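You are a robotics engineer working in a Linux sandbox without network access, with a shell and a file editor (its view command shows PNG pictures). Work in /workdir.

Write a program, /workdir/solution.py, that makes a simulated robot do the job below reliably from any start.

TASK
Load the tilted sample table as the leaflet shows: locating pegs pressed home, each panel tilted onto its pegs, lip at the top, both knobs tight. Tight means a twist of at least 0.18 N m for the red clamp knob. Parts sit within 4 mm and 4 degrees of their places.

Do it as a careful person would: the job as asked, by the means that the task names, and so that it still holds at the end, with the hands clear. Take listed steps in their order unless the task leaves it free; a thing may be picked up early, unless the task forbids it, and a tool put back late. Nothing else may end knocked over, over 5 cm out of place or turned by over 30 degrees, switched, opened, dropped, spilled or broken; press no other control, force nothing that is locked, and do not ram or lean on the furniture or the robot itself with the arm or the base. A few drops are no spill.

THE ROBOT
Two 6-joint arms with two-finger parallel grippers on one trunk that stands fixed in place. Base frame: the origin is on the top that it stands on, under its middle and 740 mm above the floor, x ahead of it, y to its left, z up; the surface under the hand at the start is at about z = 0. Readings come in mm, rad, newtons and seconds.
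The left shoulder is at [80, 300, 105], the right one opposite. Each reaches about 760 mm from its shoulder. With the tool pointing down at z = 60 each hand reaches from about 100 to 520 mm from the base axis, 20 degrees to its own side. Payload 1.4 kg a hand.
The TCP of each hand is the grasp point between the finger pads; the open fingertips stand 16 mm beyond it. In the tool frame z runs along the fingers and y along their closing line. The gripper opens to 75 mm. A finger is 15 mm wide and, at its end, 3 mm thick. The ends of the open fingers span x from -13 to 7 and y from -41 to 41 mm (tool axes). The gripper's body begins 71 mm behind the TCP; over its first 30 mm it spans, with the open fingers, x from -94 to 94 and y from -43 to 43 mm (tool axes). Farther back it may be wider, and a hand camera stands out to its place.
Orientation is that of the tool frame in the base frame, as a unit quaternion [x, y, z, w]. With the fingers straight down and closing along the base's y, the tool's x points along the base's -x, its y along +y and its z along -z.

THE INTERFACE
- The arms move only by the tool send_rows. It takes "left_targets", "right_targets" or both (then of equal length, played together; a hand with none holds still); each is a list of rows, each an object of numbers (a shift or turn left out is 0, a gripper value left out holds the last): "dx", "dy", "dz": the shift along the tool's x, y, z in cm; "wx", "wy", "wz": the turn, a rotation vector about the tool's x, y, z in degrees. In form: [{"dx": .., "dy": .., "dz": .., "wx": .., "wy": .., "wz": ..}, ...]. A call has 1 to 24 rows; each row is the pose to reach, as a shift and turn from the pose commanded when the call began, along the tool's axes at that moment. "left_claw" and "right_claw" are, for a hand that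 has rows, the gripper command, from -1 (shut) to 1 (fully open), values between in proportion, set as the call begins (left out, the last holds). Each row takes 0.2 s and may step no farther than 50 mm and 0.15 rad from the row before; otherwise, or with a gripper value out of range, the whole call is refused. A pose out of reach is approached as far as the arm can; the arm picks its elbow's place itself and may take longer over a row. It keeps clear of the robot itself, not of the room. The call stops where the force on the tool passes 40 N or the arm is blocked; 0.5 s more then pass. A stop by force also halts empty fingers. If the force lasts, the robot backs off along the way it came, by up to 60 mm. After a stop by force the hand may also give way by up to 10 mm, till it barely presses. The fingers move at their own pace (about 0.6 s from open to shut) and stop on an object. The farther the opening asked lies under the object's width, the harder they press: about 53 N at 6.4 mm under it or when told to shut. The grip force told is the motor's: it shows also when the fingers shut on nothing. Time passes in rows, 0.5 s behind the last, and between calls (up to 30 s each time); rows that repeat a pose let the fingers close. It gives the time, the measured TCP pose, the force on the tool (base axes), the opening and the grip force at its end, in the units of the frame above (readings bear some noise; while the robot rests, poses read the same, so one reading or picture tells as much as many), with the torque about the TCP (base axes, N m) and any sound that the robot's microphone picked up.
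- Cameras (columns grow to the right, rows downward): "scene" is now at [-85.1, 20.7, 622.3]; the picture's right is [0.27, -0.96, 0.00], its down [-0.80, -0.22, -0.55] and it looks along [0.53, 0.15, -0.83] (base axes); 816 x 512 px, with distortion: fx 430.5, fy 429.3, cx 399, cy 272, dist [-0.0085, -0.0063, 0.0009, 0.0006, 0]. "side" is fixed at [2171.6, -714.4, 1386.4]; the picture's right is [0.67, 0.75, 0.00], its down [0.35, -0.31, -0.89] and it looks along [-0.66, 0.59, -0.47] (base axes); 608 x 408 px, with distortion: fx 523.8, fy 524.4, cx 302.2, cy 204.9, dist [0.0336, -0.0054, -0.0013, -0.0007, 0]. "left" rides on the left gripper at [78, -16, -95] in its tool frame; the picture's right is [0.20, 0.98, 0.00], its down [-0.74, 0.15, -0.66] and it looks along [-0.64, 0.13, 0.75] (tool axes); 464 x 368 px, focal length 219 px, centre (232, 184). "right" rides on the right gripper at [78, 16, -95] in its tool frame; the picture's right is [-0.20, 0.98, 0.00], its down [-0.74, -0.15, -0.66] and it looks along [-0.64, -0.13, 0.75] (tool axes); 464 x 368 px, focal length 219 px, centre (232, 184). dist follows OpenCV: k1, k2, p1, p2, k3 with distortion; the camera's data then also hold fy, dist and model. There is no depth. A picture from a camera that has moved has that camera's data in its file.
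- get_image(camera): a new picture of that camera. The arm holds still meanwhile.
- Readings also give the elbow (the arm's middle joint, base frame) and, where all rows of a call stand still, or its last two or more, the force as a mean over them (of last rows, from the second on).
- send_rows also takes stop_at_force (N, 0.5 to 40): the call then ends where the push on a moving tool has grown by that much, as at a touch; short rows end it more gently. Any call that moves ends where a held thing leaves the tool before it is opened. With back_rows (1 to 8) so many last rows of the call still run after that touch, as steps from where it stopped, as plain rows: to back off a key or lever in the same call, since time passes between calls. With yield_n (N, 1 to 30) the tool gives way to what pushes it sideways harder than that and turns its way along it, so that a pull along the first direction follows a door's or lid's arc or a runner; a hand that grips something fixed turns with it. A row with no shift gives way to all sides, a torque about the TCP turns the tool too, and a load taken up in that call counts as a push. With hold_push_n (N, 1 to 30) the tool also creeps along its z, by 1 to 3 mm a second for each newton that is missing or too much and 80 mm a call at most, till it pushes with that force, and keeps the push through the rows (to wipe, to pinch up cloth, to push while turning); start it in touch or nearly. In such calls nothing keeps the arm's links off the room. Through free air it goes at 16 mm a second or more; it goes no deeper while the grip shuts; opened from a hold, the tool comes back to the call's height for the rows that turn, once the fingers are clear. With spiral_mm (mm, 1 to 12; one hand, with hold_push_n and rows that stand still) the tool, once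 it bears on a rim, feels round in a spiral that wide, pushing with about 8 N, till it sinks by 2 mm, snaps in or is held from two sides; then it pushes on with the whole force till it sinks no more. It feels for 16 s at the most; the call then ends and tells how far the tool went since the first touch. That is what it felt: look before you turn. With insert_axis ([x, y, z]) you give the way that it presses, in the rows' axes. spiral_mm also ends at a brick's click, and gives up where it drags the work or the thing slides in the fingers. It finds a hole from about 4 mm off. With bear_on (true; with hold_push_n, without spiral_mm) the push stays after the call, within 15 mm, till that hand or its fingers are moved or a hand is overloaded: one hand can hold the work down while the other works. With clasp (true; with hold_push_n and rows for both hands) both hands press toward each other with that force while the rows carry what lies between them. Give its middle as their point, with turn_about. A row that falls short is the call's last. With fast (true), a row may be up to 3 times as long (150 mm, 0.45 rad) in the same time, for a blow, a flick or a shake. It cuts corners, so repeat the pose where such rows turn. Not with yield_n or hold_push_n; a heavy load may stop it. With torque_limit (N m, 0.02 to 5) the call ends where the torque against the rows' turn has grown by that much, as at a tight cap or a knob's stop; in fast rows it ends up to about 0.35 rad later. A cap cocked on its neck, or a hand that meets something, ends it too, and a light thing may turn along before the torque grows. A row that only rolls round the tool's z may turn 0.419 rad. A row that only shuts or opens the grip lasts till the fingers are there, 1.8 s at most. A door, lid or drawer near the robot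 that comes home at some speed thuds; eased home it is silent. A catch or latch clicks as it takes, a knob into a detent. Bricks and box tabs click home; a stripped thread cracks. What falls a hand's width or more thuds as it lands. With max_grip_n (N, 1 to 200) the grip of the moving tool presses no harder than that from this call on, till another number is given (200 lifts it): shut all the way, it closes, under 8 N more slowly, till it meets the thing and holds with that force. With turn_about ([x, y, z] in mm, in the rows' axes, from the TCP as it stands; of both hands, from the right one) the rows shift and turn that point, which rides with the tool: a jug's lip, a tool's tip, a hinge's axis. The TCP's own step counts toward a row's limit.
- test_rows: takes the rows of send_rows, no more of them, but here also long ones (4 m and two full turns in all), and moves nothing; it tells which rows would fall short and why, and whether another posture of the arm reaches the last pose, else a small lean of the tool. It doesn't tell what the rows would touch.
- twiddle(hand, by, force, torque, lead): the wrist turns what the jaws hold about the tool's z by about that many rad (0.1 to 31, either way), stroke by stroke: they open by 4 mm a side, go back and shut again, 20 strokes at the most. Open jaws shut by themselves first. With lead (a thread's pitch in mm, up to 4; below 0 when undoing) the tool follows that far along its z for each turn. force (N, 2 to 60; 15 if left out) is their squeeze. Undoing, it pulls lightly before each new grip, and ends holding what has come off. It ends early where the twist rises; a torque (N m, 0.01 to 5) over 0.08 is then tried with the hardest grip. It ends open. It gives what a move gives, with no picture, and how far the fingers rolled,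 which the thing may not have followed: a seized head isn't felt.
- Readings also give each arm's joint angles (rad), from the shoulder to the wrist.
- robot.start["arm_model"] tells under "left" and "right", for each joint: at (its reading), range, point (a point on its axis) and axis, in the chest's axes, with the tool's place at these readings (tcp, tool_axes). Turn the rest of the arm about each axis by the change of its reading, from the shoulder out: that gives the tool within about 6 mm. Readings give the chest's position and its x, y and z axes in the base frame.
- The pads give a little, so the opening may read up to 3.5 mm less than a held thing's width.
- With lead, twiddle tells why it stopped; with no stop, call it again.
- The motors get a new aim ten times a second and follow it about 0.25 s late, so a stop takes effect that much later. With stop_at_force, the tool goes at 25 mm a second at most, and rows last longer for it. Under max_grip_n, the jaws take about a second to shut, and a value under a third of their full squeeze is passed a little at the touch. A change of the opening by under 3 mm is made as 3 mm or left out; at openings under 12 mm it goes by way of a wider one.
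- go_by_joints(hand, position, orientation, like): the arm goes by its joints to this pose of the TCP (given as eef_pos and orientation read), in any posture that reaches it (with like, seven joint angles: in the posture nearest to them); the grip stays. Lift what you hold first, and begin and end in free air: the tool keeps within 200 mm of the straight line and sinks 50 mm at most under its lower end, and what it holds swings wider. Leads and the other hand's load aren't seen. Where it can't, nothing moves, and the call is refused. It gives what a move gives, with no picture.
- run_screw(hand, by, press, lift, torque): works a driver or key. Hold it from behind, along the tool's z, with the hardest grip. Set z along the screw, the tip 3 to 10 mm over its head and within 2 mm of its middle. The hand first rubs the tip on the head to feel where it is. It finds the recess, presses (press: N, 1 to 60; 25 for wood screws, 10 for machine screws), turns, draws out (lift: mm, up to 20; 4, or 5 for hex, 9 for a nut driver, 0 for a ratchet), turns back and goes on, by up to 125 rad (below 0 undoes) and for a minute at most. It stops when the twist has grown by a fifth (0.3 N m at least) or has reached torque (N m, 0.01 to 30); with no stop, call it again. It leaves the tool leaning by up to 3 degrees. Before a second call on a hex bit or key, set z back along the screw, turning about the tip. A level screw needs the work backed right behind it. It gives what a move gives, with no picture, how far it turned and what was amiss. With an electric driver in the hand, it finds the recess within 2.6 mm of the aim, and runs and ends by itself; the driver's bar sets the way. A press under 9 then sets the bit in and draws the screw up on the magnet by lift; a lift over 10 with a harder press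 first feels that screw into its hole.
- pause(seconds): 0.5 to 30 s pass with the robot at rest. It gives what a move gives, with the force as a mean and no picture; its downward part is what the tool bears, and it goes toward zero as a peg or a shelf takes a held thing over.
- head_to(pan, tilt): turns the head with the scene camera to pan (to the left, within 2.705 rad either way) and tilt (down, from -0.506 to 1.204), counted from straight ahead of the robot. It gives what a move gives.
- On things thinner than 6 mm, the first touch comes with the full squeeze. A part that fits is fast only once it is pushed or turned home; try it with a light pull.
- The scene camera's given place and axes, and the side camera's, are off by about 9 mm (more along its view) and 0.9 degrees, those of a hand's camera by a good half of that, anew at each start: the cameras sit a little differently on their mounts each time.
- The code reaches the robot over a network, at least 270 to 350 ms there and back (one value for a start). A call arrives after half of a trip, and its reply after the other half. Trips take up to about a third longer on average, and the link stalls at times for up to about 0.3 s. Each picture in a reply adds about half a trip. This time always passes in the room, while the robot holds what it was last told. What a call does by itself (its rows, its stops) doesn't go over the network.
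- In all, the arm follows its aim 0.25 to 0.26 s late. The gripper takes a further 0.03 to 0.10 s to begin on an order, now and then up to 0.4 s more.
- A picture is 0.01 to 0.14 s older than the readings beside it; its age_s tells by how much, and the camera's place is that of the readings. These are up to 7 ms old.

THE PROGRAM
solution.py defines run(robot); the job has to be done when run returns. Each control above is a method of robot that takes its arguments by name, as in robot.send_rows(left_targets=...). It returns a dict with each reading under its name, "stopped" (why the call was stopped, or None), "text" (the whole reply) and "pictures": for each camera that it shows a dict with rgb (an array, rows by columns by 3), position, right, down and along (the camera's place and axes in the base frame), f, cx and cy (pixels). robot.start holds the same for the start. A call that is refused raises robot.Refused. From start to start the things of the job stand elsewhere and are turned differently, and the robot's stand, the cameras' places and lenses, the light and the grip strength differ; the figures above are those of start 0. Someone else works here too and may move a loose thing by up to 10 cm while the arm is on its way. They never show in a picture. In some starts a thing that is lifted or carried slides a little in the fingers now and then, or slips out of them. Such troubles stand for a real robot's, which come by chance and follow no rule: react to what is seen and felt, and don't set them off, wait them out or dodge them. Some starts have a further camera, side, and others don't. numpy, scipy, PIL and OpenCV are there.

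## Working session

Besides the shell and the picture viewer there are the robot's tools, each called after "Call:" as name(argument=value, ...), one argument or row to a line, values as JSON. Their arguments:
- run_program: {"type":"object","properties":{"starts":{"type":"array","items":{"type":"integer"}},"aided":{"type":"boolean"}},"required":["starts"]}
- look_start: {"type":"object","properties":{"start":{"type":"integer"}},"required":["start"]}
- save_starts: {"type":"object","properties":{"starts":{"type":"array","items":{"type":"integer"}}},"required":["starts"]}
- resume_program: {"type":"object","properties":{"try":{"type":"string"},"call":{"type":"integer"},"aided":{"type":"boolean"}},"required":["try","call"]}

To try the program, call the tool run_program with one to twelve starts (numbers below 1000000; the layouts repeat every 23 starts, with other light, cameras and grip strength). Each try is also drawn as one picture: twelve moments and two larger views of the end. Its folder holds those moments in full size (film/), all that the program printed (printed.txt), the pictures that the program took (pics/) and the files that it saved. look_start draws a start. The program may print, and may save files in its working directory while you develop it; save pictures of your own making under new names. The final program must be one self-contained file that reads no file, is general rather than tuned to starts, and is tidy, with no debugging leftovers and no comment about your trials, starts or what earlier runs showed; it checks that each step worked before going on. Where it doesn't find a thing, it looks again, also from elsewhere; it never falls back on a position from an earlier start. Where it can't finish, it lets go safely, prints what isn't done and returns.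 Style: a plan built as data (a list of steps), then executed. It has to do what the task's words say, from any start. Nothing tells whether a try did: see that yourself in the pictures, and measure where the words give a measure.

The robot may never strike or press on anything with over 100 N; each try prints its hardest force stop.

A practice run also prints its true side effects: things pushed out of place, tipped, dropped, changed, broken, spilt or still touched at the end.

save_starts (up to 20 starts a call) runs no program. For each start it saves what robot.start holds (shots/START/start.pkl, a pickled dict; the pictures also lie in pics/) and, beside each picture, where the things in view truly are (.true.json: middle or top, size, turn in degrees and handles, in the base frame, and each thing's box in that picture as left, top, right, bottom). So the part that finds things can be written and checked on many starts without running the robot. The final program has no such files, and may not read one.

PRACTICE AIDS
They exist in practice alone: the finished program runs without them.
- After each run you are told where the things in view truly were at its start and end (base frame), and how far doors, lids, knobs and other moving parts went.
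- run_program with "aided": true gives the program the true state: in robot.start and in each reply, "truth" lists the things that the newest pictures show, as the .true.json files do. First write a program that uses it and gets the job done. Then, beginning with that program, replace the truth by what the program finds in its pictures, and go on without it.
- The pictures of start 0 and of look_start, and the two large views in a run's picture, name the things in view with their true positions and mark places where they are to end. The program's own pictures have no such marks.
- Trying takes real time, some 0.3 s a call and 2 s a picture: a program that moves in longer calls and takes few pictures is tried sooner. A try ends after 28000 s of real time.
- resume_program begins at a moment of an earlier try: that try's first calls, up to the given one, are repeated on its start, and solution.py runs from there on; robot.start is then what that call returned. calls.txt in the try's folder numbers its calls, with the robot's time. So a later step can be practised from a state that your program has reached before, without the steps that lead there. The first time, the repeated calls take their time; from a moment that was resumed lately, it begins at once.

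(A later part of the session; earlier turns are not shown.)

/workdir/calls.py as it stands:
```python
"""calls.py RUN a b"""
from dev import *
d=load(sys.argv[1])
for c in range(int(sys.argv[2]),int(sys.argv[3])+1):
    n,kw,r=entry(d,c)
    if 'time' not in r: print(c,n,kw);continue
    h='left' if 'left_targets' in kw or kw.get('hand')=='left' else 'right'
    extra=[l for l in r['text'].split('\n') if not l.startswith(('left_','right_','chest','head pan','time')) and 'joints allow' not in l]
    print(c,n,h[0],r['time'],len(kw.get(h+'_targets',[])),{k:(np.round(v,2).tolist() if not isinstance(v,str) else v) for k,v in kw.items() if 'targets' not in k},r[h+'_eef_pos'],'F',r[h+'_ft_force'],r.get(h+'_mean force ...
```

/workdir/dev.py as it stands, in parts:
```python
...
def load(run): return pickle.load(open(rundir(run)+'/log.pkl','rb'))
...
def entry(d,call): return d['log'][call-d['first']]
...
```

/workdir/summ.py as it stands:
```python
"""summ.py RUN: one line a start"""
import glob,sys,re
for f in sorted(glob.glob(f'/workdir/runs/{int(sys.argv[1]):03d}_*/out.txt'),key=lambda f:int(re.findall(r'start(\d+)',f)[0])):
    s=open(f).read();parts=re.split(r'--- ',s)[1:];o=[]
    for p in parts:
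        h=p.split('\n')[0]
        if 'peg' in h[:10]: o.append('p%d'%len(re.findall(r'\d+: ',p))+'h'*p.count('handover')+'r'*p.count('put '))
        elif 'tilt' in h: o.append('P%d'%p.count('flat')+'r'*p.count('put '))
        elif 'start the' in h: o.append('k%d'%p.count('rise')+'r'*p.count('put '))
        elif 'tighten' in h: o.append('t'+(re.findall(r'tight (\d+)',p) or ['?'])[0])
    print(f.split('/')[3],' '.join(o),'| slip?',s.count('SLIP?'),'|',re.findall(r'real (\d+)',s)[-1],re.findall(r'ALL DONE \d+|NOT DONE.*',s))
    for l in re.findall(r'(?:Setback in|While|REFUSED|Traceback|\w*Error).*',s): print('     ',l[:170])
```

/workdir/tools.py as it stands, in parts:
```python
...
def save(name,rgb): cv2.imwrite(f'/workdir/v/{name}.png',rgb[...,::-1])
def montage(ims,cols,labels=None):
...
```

Call:
run_program(
  starts=[24,27,29,31,32,35,13,15,17,18,20,21],
)

```text
start 24: the program ran to its end; ended at 1297 s after 593 calls; force stops 0; side effects: none; picture: runs/043_start24/film.png
truly, at the start (base frame, mm): silver sample panel middle [268.0, 372.0, 41.0], turned -64.0 degrees; gold sample panel middle [469.0, 472.0, 41.0], turned -113.0 degrees; black sample panel middle [541.0, -136.0, 41.0], turned -57.0 degrees; white locating peg middle [241.0, -29.0, 10.0], turned 76.0 degrees; white locating peg middle [296.0, 51.0, 10.0], turned 31.0 degrees; white locating peg middle [300.0, -148.0, 25.0], turned -98.0 degrees; white locating peg middle [353.0, -156.0, 25.0], turned -98.0 degrees; white locating peg middle [172.0, -238.0, 10.0], turned 126.0 degrees; white locating peg middle [346.0, -207.0, 25.0], turned -98.0 degrees; red clamp knob middle [405.0, -318.0, 13.0], turned -68.0 degrees; red clamp knob middle [538.0,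 -287.0, 13.0], turned 30.0 degrees; peg block middle [327.0, -152.0, 10.0], turned -98.0 degrees; panel rest middle [268.0, 372.0, 15.0], turned -64.0 degrees; panel rest middle [541.0, -136.0, 15.0], turned -57.0 degrees; panel rest middle [469.0, 472.0, 15.0], turned -113.0 degrees; batch tag carton middle [750.0, -485.0, 45.0], turned -101.0 degrees
truly, at the end (base frame, mm): silver sample panel middle [432.0, 25.0, 133.0], turned -90.0 degrees; gold sample panel middle [432.0, 278.0, 133.0], turned -90.0 degrees; black sample panel middle [432.0, 150.0, 133.0], turned -90.0 degrees; white locating peg middle [379.0, 307.0, 67.0], turned -82.0 degrees; white locating peg middle [379.0, 245.0, 67.0], turned -78.0 degrees; white locating peg middle [378.0, -7.0, 67.0], turned -70.0 degrees; white locating peg middle [378.0, 119.0, 67.0], turned -58.0 degrees; white locating peg middle [379.0, 181.0, 67.0], turned -105.0 degrees; white locating peg middle [379.0, 55.0, 67.0], turned -50.0 degrees; red clamp knob middle [433.0, 213.0, 139.0], turned -50.0 degrees; red clamp knob middle [433.0, 87.0, 139.0], turned 175.0 degrees; panel rest middle [267.0, 372.0, 15.0], turned -64.0 degrees; panel rest middle [468.0, 473.0, 15.0], turned -113.0 degrees; peg block middle [326.0, -153.0, 10.0], turned -98.0 degrees
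setbacks: ['"tilt the black panel onto its pegs": the right hand cannot get at the', '"start the right knob": the knob is not where it was seen.'] DONE

calls 593 pictures 83 cpu 61.9

start 27: the program ran to its end; ended at 1051 s after 519 calls; force stops 1, the hardest at 40 N; side effects: none; picture: runs/043_start27/film.png
truly, at the start (base frame, mm): silver sample panel middle [245.0, 388.0, 41.0], turned -82.0 degrees; gold sample panel middle [490.0, 429.0, 41.0], turned -79.0 degrees; black sample panel middle [549.0, -188.0, 41.0], turned -80.0 degrees; white locating peg middle [199.0, 18.0, 10.0], turned -46.0 degrees; white locating peg middle [305.0, 50.0, 10.0], turned -32.0 degrees; white locating peg middle [203.0, -142.0, 10.0], turned 56.0 degrees; white locating peg middle [326.0, -161.0, 25.0], turned -90.0 degrees; white locating peg middle [171.0, -227.0, 10.0], turned -54.0 degrees; white locating peg middle [405.0, -174.0, 10.0], turned -93.0 degrees; red clamp knob middle [524.0, -305.0, 13.0], turned -75.0 degrees; red clamp knob middle [341.0, -320.0, 13.0], turned 24.0 degrees; peg block middle [299.0, -161.0, 10.0], turned -90.0 degrees; panel rest middle [490.0, 429.0, 15.0], turned -79.0 degrees; panel rest middle [549.0, -188.0, 15.0], turned -80.0 degrees; batch tag carton middle [750.0, -485.0, 45.0], turned -101.0 degrees
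truly, at the end (base frame, mm): silver sample panel middle [245.0, 388.0, 41.0], turned -82.0 degrees; gold sample panel middle [490.0, 429.0, 41.0], turned -79.0 degrees; black sample panel middle [549.0, -188.0, 41.0], turned -80.0 degrees; white locating peg middle [382.0, 178.0, 79.0], turned -102.0 degrees; white locating peg middle [379.0, 119.0, 67.0], turned 130.0 degrees; white locating peg middle [179.0, -33.0, 10.0], turned -120.0 degrees; white locating peg middle [378.0, -7.0, 67.0], turned -53.0 degrees; white locating peg middle [405.0, -174.0, 10.0], turned -93.0 degrees; red clamp knob middle [524.0, -305.0, 13.0], turned -75.0 degrees; red clamp knob middle [341.0, -320.0, 13.0], turned 24.0 degrees; panel rest middle [490.0, 429.0, 15.0], turned -79.0 degrees; peg block middle [299.0, -161.0, 10.0], turned -90.0 degrees
 '"press peg 2 home": the fingers were held up on their way in.', '"press peg 2 home": the fingers were held up on their way in.', '"press peg 2 home": the fingers were held up on their way in.', '"press peg 2 home": the fingers were held up on their way in.', '"press peg 2 home": the fingers were held up on their way in.', '"press peg 2 home": the fingers were held up on their way in.'] NOT DONE

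calls 519 pictures 81 cpu 79.5

start 29: the program ran to its end; ended at 1375 s after 624 calls; force stops 0; side effects: none; picture: runs/043_start29/film.png
truly, at the start (base frame, mm): silver sample panel middle [230.0, 402.0, 41.0], turned -71.0 degrees; gold sample panel middle [447.0, 410.0, 41.0], turned -92.0 degrees; black sample panel middle [506.0, -208.0, 41.0], turned -59.0 degrees; white locating peg middle [200.0, -51.0, 10.0], turned 174.0 degrees; white locating peg middle [356.0, -206.0, 10.0], turned -101.0 degrees; white locating peg middle [109.0, -140.0, 10.0], turned 175.0 degrees; white locating peg middle [292.0, -220.0, 25.0], turned -90.0 degrees; white locating peg middle [158.0, -255.0, 10.0], turned 142.0 degrees; white locating peg middle [258.0, -326.0, 10.0], turned -21.0 degrees; red clamp knob middle [317.0, -409.0, 13.0], turned -74.0 degrees; red clamp knob middle [562.0, -372.0, 13.0], turned -44.0 degrees; panel rest middle [230.0, 402.0, 15.0], turned -71.0 degrees; panel rest middle [506.0, -208.0, 15.0], turned -59.0 degrees; peg block middle [265.0, -220.0, 10.0], turned -90.0 degrees; panel rest middle [447.0, 410.0, 15.0], turned -92.0 degrees; batch tag carton middle [700.0, -535.0, 45.0], turned -101.0 degrees
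truly, at the end (base frame, mm): silver sample panel middle [382.0, -27.0, 133.0], turned -90.0 degrees; gold sample panel middle [382.0, 226.0, 133.0], turned -90.0 degrees; black sample panel middle [382.0, 98.0, 133.0], turned -90.0 degrees; white locating peg middle [329.0, 131.0, 67.0], turned 32.0 degrees; white locating peg middle [329.0, 5.0, 67.0], turned 101.0 degrees; white locating peg middle [328.0, -57.0, 67.0], turned -70.0 degrees; white locating peg middle [329.0, 69.0, 67.0], turned -69.0 degrees; red clamp knob middle [383.0, 163.0, 139.0], turned -65.0 degrees; red clamp knob middle [383.0, 37.0, 139.0], turned -78.0 degrees; panel rest middle [230.0, 402.0, 15.0], turned -71.0 degrees; panel rest middle [447.0, 410.0, 15.0], turned -92.0 degrees; peg block middle [265.0, -220.0, 10.0], turned -90.0 degrees
setbacks: ['"start the left knob": the fingers missed the knob.', '"start the left knob": the knob is not where it was seen.'] DONE

calls 624 pictures 84 cpu 68.9

start 31: the program ran to its end; ended at 864 s after 369 calls; force stops 0; side effects: none; picture: runs/043_start31/film.png
truly, at the start (base frame, mm): silver sample panel middle [227.0, 288.0, 41.0], turned -74.0 degrees; gold sample panel middle [460.0, 451.0, 41.0], turned -61.0 degrees; black sample panel middle [597.0, -160.0, 41.0], turned -108.0 degrees; white locating peg middle [188.0, -28.0, 10.0], turned -119.0 degrees; white locating peg middle [391.0, -164.0, 10.0], turned -97.0 degrees; white locating peg middle [136.0, -178.0, 10.0], turned 123.0 degrees; white locating peg middle [378.0, -272.0, 10.0], turned -27.0 degrees; white locating peg middle [200.0, -215.0, 10.0], turned 90.0 degrees; white locating peg middle [372.0, -320.0, 10.0], turned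 0.0 degrees; red clamp knob middle [540.0, -397.0, 13.0], turned 129.0 degrees; red clamp knob middle [444.0, -341.0, 13.0], turned -8.0 degrees; peg block middle [315.0, -220.0, 10.0], turned -90.0 degrees; panel rest middle [227.0, 288.0, 15.0], turned -74.0 degrees; panel rest middle [460.0, 451.0, 15.0], turned -61.0 degrees; panel rest middle [597.0, -160.0, 15.0], turned -108.0 degrees; leaflet middle [712.0, 538.0, 133.0], turned -95.0 degrees
truly, at the end (base frame, mm): silver sample panel middle [227.0, 288.0, 41.0], turned -74.0 degrees; gold sample panel middle [460.0, 451.0, 41.0], turned -61.0 degrees; black sample panel middle [597.0, -160.0, 41.0], turned -108.0 degrees; white locating peg middle [379.0, -57.0, 67.0], turned -69.0 degrees; white locating peg middle [136.0, -178.0, 10.0], turned 123.0 degrees; white locating peg middle [378.0, -272.0, 10.0], turned -27.0 degrees; white locating peg middle [173.0, -217.0, 19.0], turned 60.0 degrees; red clamp knob middle [540.0, -397.0, 13.0], turned 129.0 degrees; red clamp knob middle [444.0, -341.0, 13.0], turned -8.0 degrees; panel rest middle [227.0, 288.0, 15.0], turned -74.0 degrees; panel rest middle [460.0, 451.0, 15.0], turned -61.0 degrees; peg block middle [315.0, -220.0, 10.0], turned -90.0 degrees
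me": the right hand cannot get at the peg.', '"press peg 3 home": the peg is not where it was seen.', '"press peg 3 home": the peg is not where it was seen.', '"press peg 3 home": the peg is not where it was seen.', '"press peg 3 home": the right hand cannot get at the peg.', '"press peg 3 home": the peg is not where it was seen.', '"press peg 3 home": the peg is not where it was seen.'] NOT DONE

calls 369 pictures 122 cpu 143.7

start 32: the program ran to its end; ended at 1343 s after 595 calls; force stops 0; side effects: none; picture: runs/043_start32/film.png
truly, at the start (base frame, mm): silver sample panel middle [242.0, 275.0, 41.0], turned -82.0 degrees; gold sample panel middle [457.0, 330.0, 41.0], turned -73.0 degrees; black sample panel middle [497.0, -208.0, 41.0], turned -91.0 degrees; white locating peg middle [234.0, -99.0, 10.0], turned 110.0 degrees; white locating peg middle [386.0, -215.0, 10.0], turned -118.0 degrees; white locating peg middle [137.0, -150.0, 10.0], turned -109.0 degrees; white locating peg middle [342.0, -270.0, 25.0], turned -90.0 degrees; white locating peg middle [288.0, -322.0, 25.0], turned -90.0 degrees; white locating peg middle [475.0, -346.0, 10.0], turned 83.0 degrees; red clamp knob middle [544.0, -307.0, 13.0], turned -88.0 degrees; red clamp knob middle [574.0, -433.0, 13.0], turned 37.0 degrees; panel rest middle [242.0, 275.0, 15.0], turned -82.0 degrees; peg block middle [315.0, -270.0, 10.0], turned -90.0 degrees; panel rest middle [497.0, -208.0, 15.0], turned -91.0 degrees; panel rest middle [457.0, 330.0, 15.0], turned -73.0 degrees; leaflet middle [713.0, 484.0, 133.0], turned -94.0 degrees
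truly, at the end (base frame, mm): silver sample panel middle [432.0, -78.0, 133.0], turned -90.0 degrees; gold sample panel middle [432.0, 175.0, 133.0], turned -90.0 degrees; black sample panel middle [432.0, 50.0, 133.0], turned -90.0 degrees; white locating peg middle [379.0, 19.0, 67.0], turned -59.0 degrees; white locating peg middle [379.0, 207.0, 67.0], turned 73.0 degrees; white locating peg middle [379.0, 145.0, 67.0], turned -142.0 degrees; white locating peg middle [378.0, -45.0, 67.0], turned 165.0 degrees; white locating peg middle [379.0, -107.0, 67.0], turned -41.0 degrees; white locating peg middle [379.0, 81.0, 67.0], turned -50.0 degrees; red clamp knob middle [433.0, 113.0, 139.0], turned 75.0 degrees; red clamp knob middle [433.0, -13.0, 139.0], turned 61.0 degrees; panel rest middle [242.0, 275.0, 15.0], turned -82.0 degrees; peg block middle [315.0, -270.0, 10.0], turned -90.0 degrees; panel rest middle [457.0, 330.0, 15.0], turned -73.0 degrees
setbacks: ['"start the right knob": the knob is not where it was seen.', '"start the right knob": the knob slipped from the right hand.'] DONE

calls 595 pictures 82 cpu 62.5

start 35: the program ran to its end; ended at 1090 s after 521 calls; force stops 0; side effects: none; picture: runs/043_start35/film.png
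truly, at the start (base frame, mm): silver sample panel middle [255.0, 355.0, 41.0], turned -128.0 degrees; gold sample panel middle [471.0, 330.0, 41.0], turned -99.0 degrees; black sample panel middle [504.0, -269.0, 41.0], turned -90.0 degrees; white locating peg middle [305.0, -61.0, 10.0], turned 173.0 degrees; white locating peg middle [254.0, -101.0, 10.0], turned 62.0 degrees; white locating peg middle [195.0, -205.0, 25.0], turned -79.0 degrees; white locating peg middle [369.0, -246.0, 10.0], turned 48.0 degrees; white locating peg middle [204.0, -256.0, 25.0], turned -79.0 degrees; white locating peg middle [257.0, -246.0, 25.0], turned -79.0 degrees; red clamp knob middle [435.0, -377.0, 13.0], turned -170.0 degrees; red clamp knob middle [703.0, -395.0, 13.0], turned -41.0 degrees; panel rest middle [471.0, 330.0, 15.0], turned -99.0 degrees; panel rest middle [504.0, -269.0, 15.0], turned -90.0 degrees; panel rest middle [255.0, 355.0, 15.0], turned -128.0 degrees; peg block middle [221.0, -200.0, 10.0], turned -79.0 degrees; leaflet middle [723.0, 422.0, 133.0], turned -89.0 degrees
truly, at the end (base frame, mm): silver sample panel middle [432.0, -76.0, 133.0], turned -90.0 degrees; gold sample panel middle [432.0, 176.0, 133.0], turned -90.0 degrees; black sample panel middle [432.0, 49.0, 133.0], turned -90.0 degrees; white locating peg middle [379.0, -45.0, 67.0], turned -111.0 degrees; white locating peg middle [379.0, 81.0, 67.0], turned -64.0 degrees; white locating peg middle [379.0, 19.0, 67.0], turned -96.0 degrees; white locating peg middle [379.0, -107.0, 67.0], turned -111.0 degrees; red clamp knob middle [433.0, 113.0, 139.0], turned -180.0 degrees; red clamp knob middle [703.0, -395.0, 13.0], turned -41.0 degrees; panel rest middle [255.0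, 355.0, 15.0], turned -127.0 degrees; peg block middle [221.0, -200.0, 10.0], turned -79.0 degrees; panel rest middle [471.0, 330.0, 15.0], turned -99.0 degrees; panel rest middle [504.0, -269.0, 15.0], turned -90.0 degrees
"start the right knob": no knob can be taken.', '"start the right knob": no knob can be taken.', '"start the right knob": no knob can be taken.', '"start the right knob": no knob can be taken.', '"start the right knob": no knob can be taken.', '"start the right knob": no knob can be taken.', '"start the right knob": no knob can be taken.', '"start the right knob": no knob can be taken.'] NOT DONE

calls 521 pictures 84 cpu 68.3

start 13: the program ran to its end; ended at 1214 s after 564 calls; force stops 0; side effects: none; picture: runs/043_start13/film.png
truly, at the start (base frame, mm): silver sample panel middle [256.0, 361.0, 41.0], turned -66.0 degrees; gold sample panel middle [475.0, 451.0, 41.0], turned -78.0 degrees; black sample panel middle [534.0, -113.0, 41.0], turned -78.0 degrees; white locating peg middle [250.0, 2.0, 10.0], turned 128.0 degrees; white locating peg middle [173.0, -86.0, 10.0], turned 89.0 degrees; white locating peg middle [273.0, -64.0, 10.0], turned -43.0 degrees; white locating peg middle [282.0, -231.0, 25.0], turned -86.0 degrees; white locating peg middle [336.0, -227.0, 25.0], turned -86.0 degrees; red clamp knob middle [331.0, -325.0, 13.0], turned 144.0 degrees; red clamp knob middle [513.0, -226.0, 13.0], turned -42.0 degrees; peg block middle [306.0, -177.0, 10.0], turned -86.0 degrees; panel rest middle [256.0, 361.0, 15.0], turned -66.0 degrees; panel rest middle [475.0, 451.0, 15.0], turned -78.0 degrees; panel rest middle [534.0, -113.0, 15.0], turned -78.0 degrees; batch tag carton middle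 [750.0, -485.0, 45.0], turned -101.0 degrees
truly, at the end (base frame, mm): silver sample panel middle [432.0, 22.0, 133.0], turned -90.0 degrees; gold sample panel middle [432.0, 276.0, 133.0], turned -90.0 degrees; black sample panel middle [432.0, 150.0, 133.0], turned -90.0 degrees; white locating peg middle [378.0, 119.0, 67.0], turned -97.0 degrees; white locating peg middle [379.0, 245.0, 67.0], turned -98.0 degrees; white locating peg middle [379.0, 307.0, 67.0], turned -122.0 degrees; white locating peg middle [379.0, 181.0, 67.0], turned -104.0 degrees; white locating peg middle [379.0, 55.0, 67.0], turned -136.0 degrees; white locating peg middle [379.0, -7.0, 67.0], turned -126.0 degrees; red clamp knob middle [433.0, 213.0, 139.0], turned 135.0 degrees; red clamp knob middle [433.0, 87.0, 139.0], turned 103.0 degrees; panel rest middle [475.0, 451.0, 15.0], turned -78.0 degrees; peg block middle [306.0, -177.0, 10.0], turned -86.0 degrees
setbacks: ['"press peg 1 home": the peg is not where it was seen.'] DONE

calls 564 pictures 77 cpu 55.8

start 15: the program ran to its end; ended at 764 s after 382 calls; force stops 0; side effects: tt black is still touched; picture: runs/043_start15/film.png
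truly, at the start (base frame, mm): silver sample panel middle [252.0, 416.0, 41.0], turned -93.0 degrees; gold sample panel middle [434.0, 446.0, 41.0], turned -89.0 degrees; black sample panel middle [563.0, -142.0, 41.0], turned -118.0 degrees; white locating peg middle [107.0, -50.0, 10.0], turned -33.0 degrees; white locating peg middle [271.0, 24.0, 10.0], turned -7.0 degrees; white locating peg middle [288.0, -170.0, 25.0], turned -90.0 degrees; white locating peg middle [440.0, -186.0, 10.0], turned -78.0 degrees; white locating peg middle [179.0, -87.0, 10.0], turned -105.0 degrees; white locating peg middle [342.0, -222.0, 25.0], turned -90.0 degrees; red clamp knob middle [446.0, -385.0, 13.0], turned 163.0 degrees; red clamp knob middle [554.0, -354.0, 13.0], turned -58.0 degrees; panel rest middle [252.0, 416.0, 15.0], turned -93.0 degrees; peg block middle [315.0, -170.0, 10.0], turned -90.0 degrees; panel rest middle [434.0, 446.0, 15.0], turned -89.0 degrees; panel rest middle [563.0, -142.0, 15.0], turned -118.0 degrees; batch tag carton middle [750.0, -485.0, 45.0], turned -101.0 degrees
truly, at the end (base frame, mm): silver sample panel middle [252.0, 416.0, 41.0], turned -93.0 degrees; gold sample panel middle [432.0, 277.0, 133.0], turned -90.0 degrees; black sample panel middle [289.0, -397.0, 257.0], turned 140.0 degrees; white locating peg middle [378.0, 307.0, 67.0], turned -100.0 degrees; white locating peg middle [378.0, 245.0, 67.0], turned -97.0 degrees; white locating peg middle [379.0, 55.0, 67.0], turned -60.0 degrees; white locating peg middle [378.0, 181.0, 67.0], turned -104.0 degrees; white locating peg middle [378.0, 119.0, 67.0], turned -104.0 degrees; white locating peg middle [378.0, -7.0, 67.0], turned -51.0 degrees; red clamp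 knob middle [446.0, -385.0, 13.0], turned 163.0 degrees; red clamp knob middle [554.0, -354.0, 13.0], turned -58.0 degrees; panel rest middle [252.0, 416.0, 15.0], turned -93.0 degrees; panel rest middle [433.0, 446.0, 15.0], turned -89.0 degrees; peg block middle [315.0, -170.0, 10.0], turned -90.0 degrees
setbacks: ['"tilt the black panel onto its pegs": the black panel does not go into', 'ng the right hand: no free spot for the black.'] NOT DONE

calls 382 pictures 67 cpu 54.1

start 17: the program ran to its end; ended at 1485 s after 676 calls; force stops 0; side effects: none; picture: runs/043_start17/film.png
truly, at the start (base frame, mm): silver sample panel middle [255.0, 342.0, 41.0], turned -70.0 degrees; gold sample panel middle [465.0, 461.0, 41.0], turned -56.0 degrees; black sample panel middle [512.0, -184.0, 41.0], turned -89.0 degrees; white locating peg middle [218.0, -49.0, 10.0], turned -84.0 degrees; white locating peg middle [164.0, -44.0, 10.0], turned 98.0 degrees; white locating peg middle [342.0, -170.0, 25.0], turned -90.0 degrees; white locating peg middle [211.0, -149.0, 10.0], turned -36.0 degrees; white locating peg middle [395.0, -216.0, 10.0], turned -37.0 degrees; red clamp knob middle [484.0, -279.0, 13.0], turned -8.0 degrees; red clamp knob middle [592.0, -382.0, 13.0], turned -12.0 degrees; panel rest middle [255.0, 342.0, 15.0], turned -70.0 degrees; peg block middle [315.0, -170.0, 10.0], turned -90.0 degrees; panel rest middle [512.0, -184.0, 15.0], turned -89.0 degrees; panel rest middle [465.0, 461.0, 15.0], turned -56.0 degrees; batch tag carton middle [750.0, -485.0, 45.0], turned -101.0 degrees
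truly, at the end (base frame, mm): silver sample panel middle [432.0, 23.0, 133.0], turned -90.0 degrees; gold sample panel middle [432.0, 275.0, 133.0], turned -90.0 degrees; black sample panel middle [432.0, 150.0, 133.0], turned -90.0 degrees; white locating peg middle [378.0, 181.0, 67.0], turned -107.0 degrees; white locating peg middle [378.0, 119.0, 67.0], turned -112.0 degrees; red clamp knob middle [433.0, 213.0, 139.0], turned 157.0 degrees; panel rest middle [255.0, 341.0, 15.0], turned -70.0 degrees; panel rest middle [465.0, 461.0, 15.0], turned -56.0 degrees; peg block middle [315.0, -170.0, 10.0], turned -90.0 degrees
setbacks: ['"start the right knob": the knob is not where it was seen.'] DONE

calls 676 pictures 98 cpu 83.1

start 18: the program ran to its end; ended at 1213 s after 542 calls; force stops 0; side effects: none; picture: runs/043_start18/film.png
truly, at the start (base frame, mm): silver sample panel middle [223.0, 443.0, 41.0], turned -98.0 degrees; gold sample panel middle [427.0, 452.0, 41.0], turned -87.0 degrees; black sample panel middle [570.0, -204.0, 41.0], turned -68.0 degrees; white locating peg middle [244.0, -168.0, 25.0], turned -124.0 degrees; white locating peg middle [289.0, -198.0, 25.0], turned -124.0 degrees; white locating peg middle [215.0, -211.0, 25.0], turned -124.0 degrees; white locating peg middle [186.0, -255.0, 25.0], turned -124.0 degrees; white locating peg middle [376.0, -279.0, 10.0], turned 155.0 degrees; red clamp knob middle [349.0, -421.0, 13.0], turned -79.0 degrees; red clamp knob middle [536.0, -416.0, 13.0], turned 141.0 degrees; panel rest middle [223.0, 443.0, 15.0], turned -98.0 degrees; peg block middle [237.0, -226.0, 10.0], turned -124.0 degrees; panel rest middle [570.0, -204.0, 15.0],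 turned -68.0 degrees; panel rest middle [427.0, 452.0, 15.0], turned -87.0 degrees; leaflet middle [639.0, 418.0, 133.0], turned -90.0 degrees; batch tag carton middle [700.0, -535.0, 45.0], turned -101.0 degrees
truly, at the end (base frame, mm): silver sample panel middle [382.0, -26.0, 133.0], turned -90.0 degrees; gold sample panel middle [382.0, 226.0, 133.0], turned -90.0 degrees; black sample panel middle [382.0, 99.0, 133.0], turned -90.0 degrees; white locating peg middle [329.0, 69.0, 67.0], turned -170.0 degrees; white locating peg middle [329.0, 131.0, 67.0], turned -157.0 degrees; white locating peg middle [329.0, 5.0, 67.0], turned -143.0 degrees; red clamp knob middle [383.0, 163.0, 139.0], turned -70.0 degrees; red clamp knob middle [383.0, 37.0, 139.0], turned 119.0 degrees; panel rest middle [223.0, 443.0, 15.0], turned -98.0 degrees; panel rest middle [427.0, 452.0, 15.0], turned -87.0 degrees; peg block middle [237.0, -226.0, 10.0], turned -124.0 degrees; leaflet middle [639.0, 418.0, 133.0], turned -90.0 degrees
setbacks: ['"press peg 1 home": the right arm was stopped: out of reach.', '"press peg 1 home": the right arm was stopped: out of reach.', '"tilt the black panel onto its pegs": the black is not where it was se'] DONE

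calls 542 pictures 80 cpu 66.3

start 20: the program ran to its end; ended at 846 s after 428 calls; force stops 0; side effects: tt black is still touched; picture: runs/043_start20/film.png
truly, at the start (base frame, mm): silver sample panel middle [240.0, 305.0, 41.0], turned -125.0 degrees; gold sample panel middle [468.0, 389.0, 41.0], turned -58.0 degrees; black sample panel middle [597.0, -131.0, 41.0], turned -114.0 degrees; white locating peg middle [442.0, -160.0, 10.0], turned 118.0 degrees; white locating peg middle [321.0, -38.0, 10.0], turned -103.0 degrees; white locating peg middle [420.0, -238.0, 10.0], turned 56.0 degrees; white locating peg middle [132.0, -127.0, 25.0], turned -118.0 degrees; white locating peg middle [180.0, -152.0, 25.0], turned -118.0 degrees; red clamp knob middle [351.0, -312.0, 13.0], turned 61.0 degrees; red clamp knob middle [402.0, -403.0, 13.0], turned -154.0 degrees; panel rest middle [240.0, 305.0, 15.0], turned -125.0 degrees; panel rest middle [468.0, 389.0, 15.0], turned -58.0 degrees; panel rest middle [597.0, -131.0, 15.0], turned -114.0 degrees; peg block middle [180.0, -94.0, 10.0], turned -118.0 degrees; batch tag carton middle [750.0, -535.0, 45.0], turned -101.0 degrees
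truly, at the end (base frame, mm): silver sample panel middle [240.0, 305.0, 41.0], turned -125.0 degrees; gold sample panel middle [432.0, 225.0, 133.0], turned -90.0 degrees; black sample panel middle [305.0, -397.0, 262.0], turned 140.0 degrees; white locating peg middle [378.0, 195.0, 67.0], turned -106.0 degrees; white locating peg middle [379.0, 257.0, 67.0], turned -88.0 degrees; white locating peg middle [378.0, 69.0, 67.0], turned -90.0 degrees; white locating peg middle [378.0, 131.0, 67.0], turned -119.0 degrees; white locating peg middle [378.0, 5.0, 67.0], turned -173.0 degrees; white locating peg middle [378.0, -57.0, 67.0], turned -138.0 degrees; red clamp knob middle [351.0, -312.0, 13.0], turned 61.0 degrees; red clamp knob middle [402.0, -403.0, 13.0], turned -154.0 degrees; panel rest middle [240.0, 305.0, 15.0], turned -125.0 degrees; panel rest middle [468.0, 389.0, 15.0], turned -58.0 degrees; peg block middle [181.0, -94.0, 10.0], turned -118.0 degrees
setbacks: ['"press peg 4 home": the peg is not where it was seen.', '"tilt the black panel onto its pegs": the black panel does not go into', 'ng the right hand: no free spot for the black.'] NOT DONE

calls 428 pictures 78 cpu 68.3

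start 21: the program ran to its end; ended at 1281 s after 580 calls; force stops 0; side effects: none; picture: runs/043_start21/film.png
truly, at the start (base frame, mm): silver sample panel middle [273.0, 368.0, 41.0], turned -89.0 degrees; gold sample panel middle [504.0, 420.0, 41.0], turned -99.0 degrees; black sample panel middle [535.0, -138.0, 41.0], turned -67.0 degrees; white locating peg middle [100.0, -32.0, 10.0], turned 113.0 degrees; white locating peg middle [323.0, -7.0, 10.0], turned 165.0 degrees; white locating peg middle [299.0, -155.0, 25.0], turned -90.0 degrees; white locating peg middle [353.0, -154.0, 25.0], turned -90.0 degrees; white locating peg middle [203.0, -230.0, 10.0], turned -178.0 degrees; white locating peg middle [222.0, -172.0, 10.0], turned 38.0 degrees; red clamp knob middle [370.0, -284.0, 13.0], turned -52.0 degrees; red clamp knob middle [511.0, -264.0, 13.0], turned -177.0 degrees; panel rest middle [273.0, 368.0, 15.0], turned -89.0 degrees; peg block middle [326.0, -154.0, 10.0], turned -90.0 degrees; panel rest middle [504.0, 420.0, 15.0], turned -99.0 degrees; panel rest middle [535.0, -138.0, 15.0], turned -67.0 degrees; batch tag carton middle [750.0, -485.0, 45.0], turned -101.0 degrees
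truly, at the end (base frame, mm): silver sample panel middle [432.0, 22.0, 133.0], turned -90.0 degrees; gold sample panel middle [432.0, 277.0, 133.0], turned -90.0 degrees; black sample panel middle [432.0, 151.0, 133.0], turned -90.0 degrees; white locating peg middle [379.0, 245.0, 67.0], turned -96.0 degrees; white locating peg middle [379.0, 307.0, 67.0], turned -94.0 degrees; white locating peg middle [379.0, -7.0, 67.0], turned -60.0 degrees; white locating peg middle [379.0, 55.0, 67.0], turned -51.0 degrees; white locating peg middle [379.0, 119.0, 67.0], turned -97.0 degrees; white locating peg middle [379.0, 181.0, 67.0], turned -118.0 degrees; red clamp knob middle [433.0, 213.0, 139.0], turned -39.0 degrees; red clamp knob middle [433.0, 87.0, 139.0], turned -20.0 degrees; panel rest middle [273.0, 368.0, 15.0], turned -89.0 degrees; panel rest middle [504.0, 420.0, 15.0], turned -99.0 degrees; peg block middle [326.0, -155.0, 10.0], turned -89.0 degrees
setbacks: [] DONE

calls 580 pictures 79 cpu 66.3
```

```bash
cd /workdir; python3 summ.py 43; grep -h misfits runs/043_*/out.txt
```

```text
043_start13 p3 p1 p1h p2h p2h p2hr P1 P1 P1 k2r t25 k2 t25 | slip? 0 | 1247 ['ALL DONE 1208']
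      Setback in "press peg 1 home": the peg is not where it was seen.
043_start15 p3 p1 p3h p6h p5h p4hr P1 P4 | slip? 1 | 791 ['NOT DONE tilt the black panel onto its pegs', 'NOT DONE']
      Setback in "tilt the black panel onto its pegs": the black panel does not go into its slot.
      While freeing the right hand: no free spot for the black.
043_start17 p2 p3h p3h p1h p7hr p2hr P1 P1 P1 k1r t25 k2r t25 | slip? 2 | 1533 ['ALL DONE 1479']
      Setback in "start the right knob": the knob is not where it was seen.
043_start18 p1 p1 p2 p3 p1h p2hr P1 P1 P1 k1r t25 k1r t25 | slip? 1 | 1214 ['ALL DONE 1207']
      Setback in "press peg 1 home": the right arm was stopped: out of reach.
      Setback in "press peg 1 home": the right arm was stopped: out of reach.
      Setback in "tilt the black panel onto its pegs": the black is not where it was seen.
043_start20 p6 p6 p1h p3hr p3hr p3hr P1 P4 | slip? 1 | 909 ['NOT DONE tilt the black panel onto its pegs', 'NOT DONE']
      Setback in "press peg 4 home": the peg is not where it was seen.
      Setback in "tilt the black panel onto its pegs": the black panel does not go into its slot.
      While freeing the right hand: no free spot for the black.
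043_start21 p2 p1 p2h p4hr p6hr p2hr P1 P1 P1 k1r t25 k2 t25 | slip? 2 | 1317 ['ALL DONE 1275']
043_start24 p1 p1 p1 p3h p3hr p6hr P1 P1r P1 k1r t25 k4r t25 | slip? 0 | 1404 ['ALL DONE 1292']
      Setback in "tilt the black panel onto its pegs": the right hand cannot get at the black.
      Setback in "start the right knob": the knob is not where it was seen.
043_start27 p1 p1h p33hhr p1h p0hhhhhhhrrrrrrr | slip? 4 | 847 ['NOT DONE press peg 2 home', 'NOT DONE']
      Setback in "press peg 4 home": peg 4 did not go home.
      Setback in "press peg 2 home": the peg is not where it was seen.
      Setback in "press peg 2 home": the fingers were held up on their way in.
      Setback in "press peg 2 home": the fingers were held up on their way in.
      Setback in "press peg 2 home": the fingers were held up on their way in.
      Setback in "press peg 2 home": the fingers were held up on their way in.
      Setback in "press peg 2 home": the fingers were held up on their way in.
      Setback in "press peg 2 home": the fingers were held up on their way in.
      Setback in "press peg 2 home": the fingers were held up on their way in.
043_start29 p1 p1h p7h p3h p4hr p3hr P1 P1 P1 k1r t25 k1r t25 | slip? 1 | 1445 ['ALL DONE 1369']
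      Setback in "start the left knob": the fingers missed the knob.
      Setback in "start the left knob": the knob is not where it was seen.
043_start31 p1h p2hr p1hr p0 | slip? 0 | 791 ['NOT DONE press peg 3 home', 'NOT DONE']
      Setback in "press peg 5 home": the right arm was stopped: stopped in row 7 (right hand): the held thing left the tool; the commanded pose is now the measured one.
      While freeing the right hand: the peg slipped from the right hand.
      Setback in "press peg 5 home": the peg is not where it was seen.
      Setback in "press peg 3 home": the right hand cannot get at the peg.
      Setback in "press peg 3 home": the right hand cannot get at the peg.
      Setback in "press peg 3 home": the peg is not where it was seen.
      Setback in "press peg 3 home": the peg is not where it was seen.
      Setback in "press peg 3 home": the peg is not where it was seen.
      Setback in "press peg 3 home": the right hand cannot get at the peg.
      Setback in "press peg 3 home": the peg is not where it was seen.
      Setback in "press peg 3 home": the peg is not where it was seen.
043_start32 p3 p3 p1h p1h p4hr p2hr P1 P1 P1 k2r t25 k1r t25 | slip? 1 | 1451 ['ALL DONE 1338']
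      Setback in "start the right knob": the knob is not where it was seen.
      Setback in "start the right knob": the knob slipped from the right hand.
043_start35 p4 p1 p1 p2hr p2hrr p3hr P1 P1 P1r k2r t25 k0 | slip? 2 | 1368 ['NOT DONE start the right knob', 'NOT DONE']
      Setback in "press peg 2 home": the left hand cannot get at the peg.
      Setback in "start the right knob": no knob can be taken.
      Setback in "start the right knob": no knob can be taken.
      Setback in "start the right knob": no knob can be taken.
      Setback in "start the right knob": no knob can be taken.
      Setback in "start the right knob": no knob can be taken.
      Setback in "start the right knob": no knob can be taken.
      Setback in "start the right knob": no knob can be taken.
      Setback in "start the right knob": no knob can be taken.
misfits [0.7 1.  0.8 1.8 1.4 1.3 1.  0.7 1.2] [387.33 154.    -0.  ]
misfits [0.8 0.5 1.6 0.7 1.4 0.7 0.4 1.4] [376.06 152.24  -0.  ]
misfits [0.9 0.8 0.8 1.9 1.3 0.9 1.4 0.5 0.8] [376.08 154.76   0.  ]
misfits [0.8 0.8 0.9 1.4 1.4 1.2 0.8 0.6] [377.69 153.64   0.  ]
misfits [1.1 0.7 1.1 0.7 1.  1.2 1.3 0.6 0.6] [376.1  145.91  -0.  ]
misfits [1.7 1.1 1.2 0.9 1.3 1.4 0.8 0.8] [379.86 145.56  -0.  ]
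misfits [1.1 1.1 0.6 0.9 2.1 1.2 1.2 1.5 0.6] [331.34  96.5   -0.  ]
misfits [0.8 4.6 0.6 2.5 1.2 0.8 0.8 1. ] [335.11  99.92   0.  ]
misfits [0.8 1.  1.2 0.7 1.2 0.9 1.8 0.8 0.8] [375.68 104.01   0.  ]
misfits [0.4 1.2 0.7 2.4 0.9 1.7 1.2 0.8] [372.83  99.73  -0.  ]
misfits [0.8 0.9 1.  0.7 1.  0.2 1.6 0.7 0.4] [384.91 142.73  -0.02]
misfits [1.  0.9 0.7 0.8 0.8 1.3 1.4 0.6] [390.27 143.85  -0.01]
misfits [1.  1.1 1.  0.3 0.9 0.6 1.8 1.  0.7] [382.85 152.16  -0.  ]
misfits [1.  1.1 0.3 1.  1.2 1.  0.7 0.9] [388.4  151.81   0.  ]
misfits [1.1 0.6 0.8 0.9 2.  1.  1.2 1.  1. ] [404.78 152.26   0.  ]
misfits [0.8 0.9 0.9 1.5 1.  1.  0.7 0.6] [396.11 149.07  -0.  ]
misfits [0.9 1.4 1.3 1.7 4.  1.3 1.1 1.2 1.1] [340.9   98.74  -0.01]
misfits [0.6 0.7 0.6 1.4 0.6 1.2 1.3 0.6] [346.01  98.74  -0.01]
misfits [0.9 0.8 1.  1.2 0.8 0.9 1.  0.5 0.7] [393.42  96.    -0.01]
misfits [1.7 0.9 0.5 1.5 0.6 1.2 1.9 1. ] [387.98  99.97  -0.  ]
misfits [0.7 1.1 1.4 1.2 1.8 1.2 1.9 0.6 1.2] [373.77  53.05   0.01]
misfits [0.7 0.6 0.9 1.2 0.5 1.8 1.7 0.7] [381.22  52.67   0.01]
misfits [1.1 0.7 0.9 0.9 0.8 0.4 1.4 0.3 0.9] [391.03  54.38   0.01]
misfits [1.1 1.3 0.6 0.7 1.1 1.6 1.3 0.6] [387.94  50.32   0.  ]
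```

```bash
cd /workdir && for s in 15 20; do sed -n '/tilt the black/,$p' runs/043_start$s/out.txt | cut -c1-420 | head -12; done; grep -h -A2 "tilt the black" runs/043_start{13,17,21,24,29,32,35,18}/out.txt | grep flat | cut -c1-330
```

```text
--- tilt the black panel onto its pegs call 310 t 628.8 real 791
lip [2, 5, 1, 0] [3.07 0.2  1.78] w 1.6 1.4 1.4
SLIP? 12.3 held 346 0.98 [ -2.6   1.3 -15.1   0.2 -17.4   0.1] held 338 0.94 [-0.1  0.3 -2.5 -0.1 -0.9  0. ] table 67 0.8 [-1.  -0.5 -0.9] [ 2.9 18.4 39.3 11.4 -0.2  0.6] [ 2.9 10.5 10.1 11.6 -0.3  0.4] held 346 0.95 [-2.2  1.4 -0.   0.1 -0.  -0.9] table 33 0.43 [-0.3 -0.3  0. ] flat [-8.1  5.9  8.4 -0.5  0.5 -2.3]
held 335 0.93 [ 0.9 -0.4  0.  -0.1  0.  -0. ] table 71 0.79 [-0.8  0.5 -0.4] [ 2.4 20.9 39.9 11.7 -0.1  0.3] [-0.5 15.4 11.2 12.6  0.2 -0.4] held 343 0.96 [-0.2  0.2  0.1  0.   0.  -0.1] table 32 0.44 [-2.3 -1.7 -0.9] flat [-5.4  4.4  8.5 -0.5  0.5 -1.4]
held 336 0.94 [-0.4  0.   0.  -0.  -0.  -0. ] table 72 0.8 [-0.5  0.8 -0.2] [ 0.9 25.8 42.1 12.6 -0.1 -0.6] [ 0.7 14.  10.9 12.5  0.1 -0.1] held 341 0.94 [ 0.2  0.3  0.   0.   0.  -0.4] table 33 0.45 [-0.1 -0.1 -0.8] flat [-6.1  4.6 10.5 -0.9  0.8 -1.7]
held 336 0.94 [-0.4 -0.   0.   0.  -0.   0. ] table 69 0.8 [-0.7  0.3 -0.1] [-0.5 25.9 43.2 12.6  0.3 -1. ] [ 0.6 14.1 11.  12.5  0.1 -0.3] held 332 0.92 [ 0.6 -0.2  0.1 -0.   0.   0.1] table 29 0.4 [ 0.1  0.3 -0.6] flat [-6.2  4.8  9.8 -0.5  0.9 -1.5]
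Setback in "tilt the black panel onto its pegs": the black panel does not go into its slot.
While freeing the right hand: no free spot for the black.
NOT DONE tilt the black panel onto its pegs
setbacks: ['"tilt the black panel onto its pegs": the black panel does not go into', 'ng the right hand: no free spot for the black.'] NOT DONE
--- tilt the black panel onto its pegs call 365 t 725.5 real 909
lip [2, 5, 1, 2] [-1.29 -0.96 -0.81] w 2.2 2.2 1.9 1.3 1.3
SLIP? 10.02 held 340 0.99 [ -4.4   3.5 -12.5   0.5 -16.5   0.3] held 331 0.95 [-0.7  0.2 -2.7 -0.  -1.   0. ] table 54 0.68 [-0.7 -0.2  1.8] [ 1.8 24.5 42.5 12.1 -0.3 -0.5] [ 0.3 15.3 13.3 11.9  0.4 -0.3] held 320 0.92 [ 0.4 -0.   0.2 -0.1  0.1 -0.1] table 33 0.48 [-0.1 -0.7  0.2] flat [-3.5  2.9 10.7 -0.6  1.2 -1. ]
held 333 0.97 [ 4.4 -1.1 -0.1  0.1  0.  -0.1] table 59 0.77 [-0.5  0.7  2.1] [ 1.2 27.4 43.1 12.5 -0.4 -0.1] [-0.9 16.5 13.  12.   0.7 -0.2] held 296 0.86 [-2.1  0.4  0.1 -0.  -0.   0.1] table 29 0.45 [-0.4 -1.1  0.7] flat [-4.6  2.9  9.1 -0.7  0.5 -0.8]
held 332 0.96 [ 0.6 -0.  -0.   0.   0.  -0.2] table 58 0.75 [-0.2  0.6  2.5] [ 0.3 25.8 45.6 11.8 -0.2  0.1] [-0.3 15.4 15.6 11.4  0.3  0.1] held 319 0.93 [-1.1 -0.1  0.1 -0.  -0.   0.5] table 29 0.45 [-0.5 -0.7  0.8] flat [-4.   3.3 10.  -1.   0.5 -0.5]
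held 320 0.94 [ 0.8 -0.1 -0.   0.   0.   0. ] table 55 0.75 [0.1 0.5 2.2] [ 0.2 26.7 43.  12.2 -0.5 -0.3] [ 0.  16.6 15.3 12.   0.1 -0.2] held 312 0.91 [ 0.3  0.2  0.1  0.   0.1 -0.3] table 29 0.45 [-0.2 -0.6  0.8] flat [-3.8  3.5 10.1 -0.5  1.  -1.5]
Setback in "tilt the black panel onto its pegs": the black panel does not go into its slot.
While freeing the right hand: no free spot for the black.
NOT DONE tilt the black panel onto its pegs
setbacks: ['"press peg 4 home": the peg is not where it was seen.', '"tilt the black panel onto its pegs": the black panel does not go into', 'ng the right hand: no free spot for the black.'] NOT DONE
held 273 0.88 [-0.4  1.2 -2.2  0.1  0.1  0.2] held 234 0.75 [-0.1 -0.1 -0.1 -0.2 -0.2  0.1] table 40 0.98 [-0.6 -0.5 -1.6] [ 1.2 22.9 39.2 12.1  0.4  0.3] [ 0.6 13.5  9.7 12.   0.3  0.1] held 254 0.82 [ 0.3  0.   0.6 -0.1  0.1 -0.1] table 57 0.9 [-0.4 -0.2 -1. ] flat [-0.   0.1  0.2 -0.3  0.5 -0.8]
SLIP? 14.83 held 282 0.93 [-2.1  1.3  6.1  0.1  0.3 -0.1] held 204 0.67 [-0.3 -0.3 -0.3 -0.4 -0.2  0.4] table 35 0.97 [-1.1 -0.8 -1.1] [-0.8 23.6 39.9 12.1  0.3 -0.3] [-1.3 14.1  8.9 12.1  0.8  0. ] held 263 0.87 [ 0.5  0.3  0.8  0.1  0.1 -0.4] table 54 0.9 [-0.8 -0.  -0.7] flat [-0.2  0.7  0.6 -0.7  0.7 -1.1]
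held 301 0.91 [-2.1  1.2  1.1  0.1 -0.4 -0.4] held 231 0.7 [-0.2 -0.1 -0.3 -0.3 -0.2  0.2] table 40 0.93 [-1.2 -1.  -0.9] [-0.7 21.2 38.7 11.9 -0.2 -0.4] [-0.3 14.3  8.7 12.   0.3 -0.3] held 289 0.87 [ 0.5  0.1  0.4  0.2  0.  -0.2] table 58 0.84 [-1.  -0.1 -0.4] flat [-0.2  0.5  0.9 -0.6  0.6 -1. ]
held 223 0.69 [ 0.3  0.8 -1.9 -0.  -0.4 -0.3] SLIP? 1.04 held 199 0.62 [ 0.  -0.  -0.1 -0.1  0.   0.1] table 53 0.84 [-0.5 -0.7 -0.5] [-0.8 24.3 41.6 12.3  0.2 -0.7] [ 0.5 12.9  8.6 11.8  0.2  0.1] held 248 0.78 [ 0.5 -0.   1.3 -0.4  0.   0. ] table 48 0.83 [-1.3 -0.5 -1.6] flat [ 2.3  0.5  1.4 -0.2  0.1 -0.4]
SLIP? 9.9 held 273 0.91 [-1.8  0.1  2.8  0.1  0.1 -0.1] held 207 0.69 [-0.3 -0.3 -0.3 -0.3 -0.1  0.4] table 35 1.0 [-0.6 -1.  -1.4] [ 1.4 22.6 40.2 11.9  0.1 -0.2] [ 0.1 14.6  8.2 12.4  0.6  0.3] held 233 0.77 [-0.3 -0.   0.6 -0.5  0.2  0.1] table 53 0.93 [-1.  -0.3 -0.9] flat [ 0.3  0.4  0.3 -0.9  0.7 -0.4]
held 294 0.95 [-1.6 -0.   1.6  0.2  0.3  0.2] SLIP? 1.01 held 181 0.58 [-0.1 -0.1 -0.2 -0.3 -0.1  0.1] table 54 0.98 [-0.4 -1.3 -0.7] [ 0.5 24.1 38.3 12.1  0.  -0.7] [ 0.4 14.7  8.2 12.   0.1 -0.2] SLIP? 3.03 held 266 0.86 [-0.   0.   0.3  0.1  0.1 -0. ] table 51 0.86 [ 0.1  0.  -0.9] flat [ 0.3 -0.  -0.  -0.8  0.3 -0.6]
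held 225 0.67 [-0.8  0.6 -4.2 -0.1 -0.7  0.1] SLIP? 1.0 held 210 0.62 [ 0.  -0.1  0.1  0.   0.1  0.1] table 59 0.89 [ 0.6 -1.2 -0.4] [ 3.8 20.8 39.2 11.6 -0.3  0.3] [ 0.9 16.   7.1 12.4 -0.3 -0.6] held 242 0.73 [ 0.1 -0.1  1.  -0.8  0.3  0.2] table 59 0.88 [ 0.4 -0.2 -1.1] flat [ 0.1  0.1  0.3 -1.   0.5 -0.6]
```

```bash
cd /workdir && export OMP_NUM_THREADS=1 && python3 - <<'E'
from dev import *
ims=[];lab=[]
for run,a in (('43_15',310),('43_20',365)):
    d=load(run);vs=[v for v in d['views'] if v['call']>a][:4]
    for v in vs: ims.append(entry(d,v['call'])[2]['pictures'][v['hand']]['rgb']);lab.append(f"{run} {v['call']}")
save('a',montage(ims,4,lab))
E
python3 calls.py 43_15 311 326 | cut -c1-200; ls runs/043_start15/film
```

```text
311 send_rows l 634.9 21 {} [242.5, 447.0, 285.3] F [2.0, -1.4, -2.9]  w 74.8 []
312 send_rows r 639.5 19 {'right_claw': 1.0} [610.7, -218.8, 97.5] F [-12.8, 0.3, -2.2]  w 75.1 []
313 get_image {'camera': 'right'}
314 send_rows r 642.9 5 {'right_claw': -0.36} [619.7, -194.5, 70.0] F [5.5, -0.2, 2.6]  w 23.8 []
315 send_rows r 644.6 4 {} [625.4, -181.6, 59.6] F [-9.3, -1.7, -2.1]  w 23.8 []
316 send_rows r 645.8 2 {} [626.8, -182.2, 57.1] F [-7.5, 0.9, -0.1]  w 23.8 []
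317 send_rows r 647.0 2 {} [625.2, -183.1, 53.1] F [-9.2, -0.7, -1.4]  w 23.8 []
318 send_rows r 648.2 2 {} [624.8, -183.5, 52.7] F [2.4, 0.6, -0.4]  w 23.8 []
319 send_rows r 651.3 3 {'max_grip_n': 15, 'right_claw': -1.0} [624.0, -184.6, 52.1] F [2.6, -0.3, 1.2] [-0.12, -0.37, 0.5] w 1.6 []
320 send_rows r 652.7 3 {'max_grip_n': 200, 'right_claw': -1.0} [624.7, -184.6, 52.1] F [3.9, -0.1, 1.4] [4.53, -0.25, 1.86] w 1.4 []
321 send_rows r 654.6 5 {} [617.1, -203.7, 81.7] F [-3.8, 1.0, -3.9]  w 1.4 []
322 get_image {'camera': 'right'}
323 send_rows r 666.0 22 {} [420.7, 128.1, 263.8] F [3.1, 1.3, 2.4]  w 1.4 []
324 get_image {'camera': 'right'}
325 send_rows r 668.2 4 {} [421.3, 126.0, 262.9] F [4.7, 4.3, 0.0]  w 1.4 []
326 send_rows r 669.4 2 {} [420.6, 125.4, 267.6] F [4.1, 4.5, -1.0]  w 1.4 []
00_0s.png
01_27s.png
02_66s.png
03_97s.png
04_130s.png
05_170s.png
06_244s.png
07_310s.png
08_385s.png
09_483s.png
10_669s.png
11_764s.png
```

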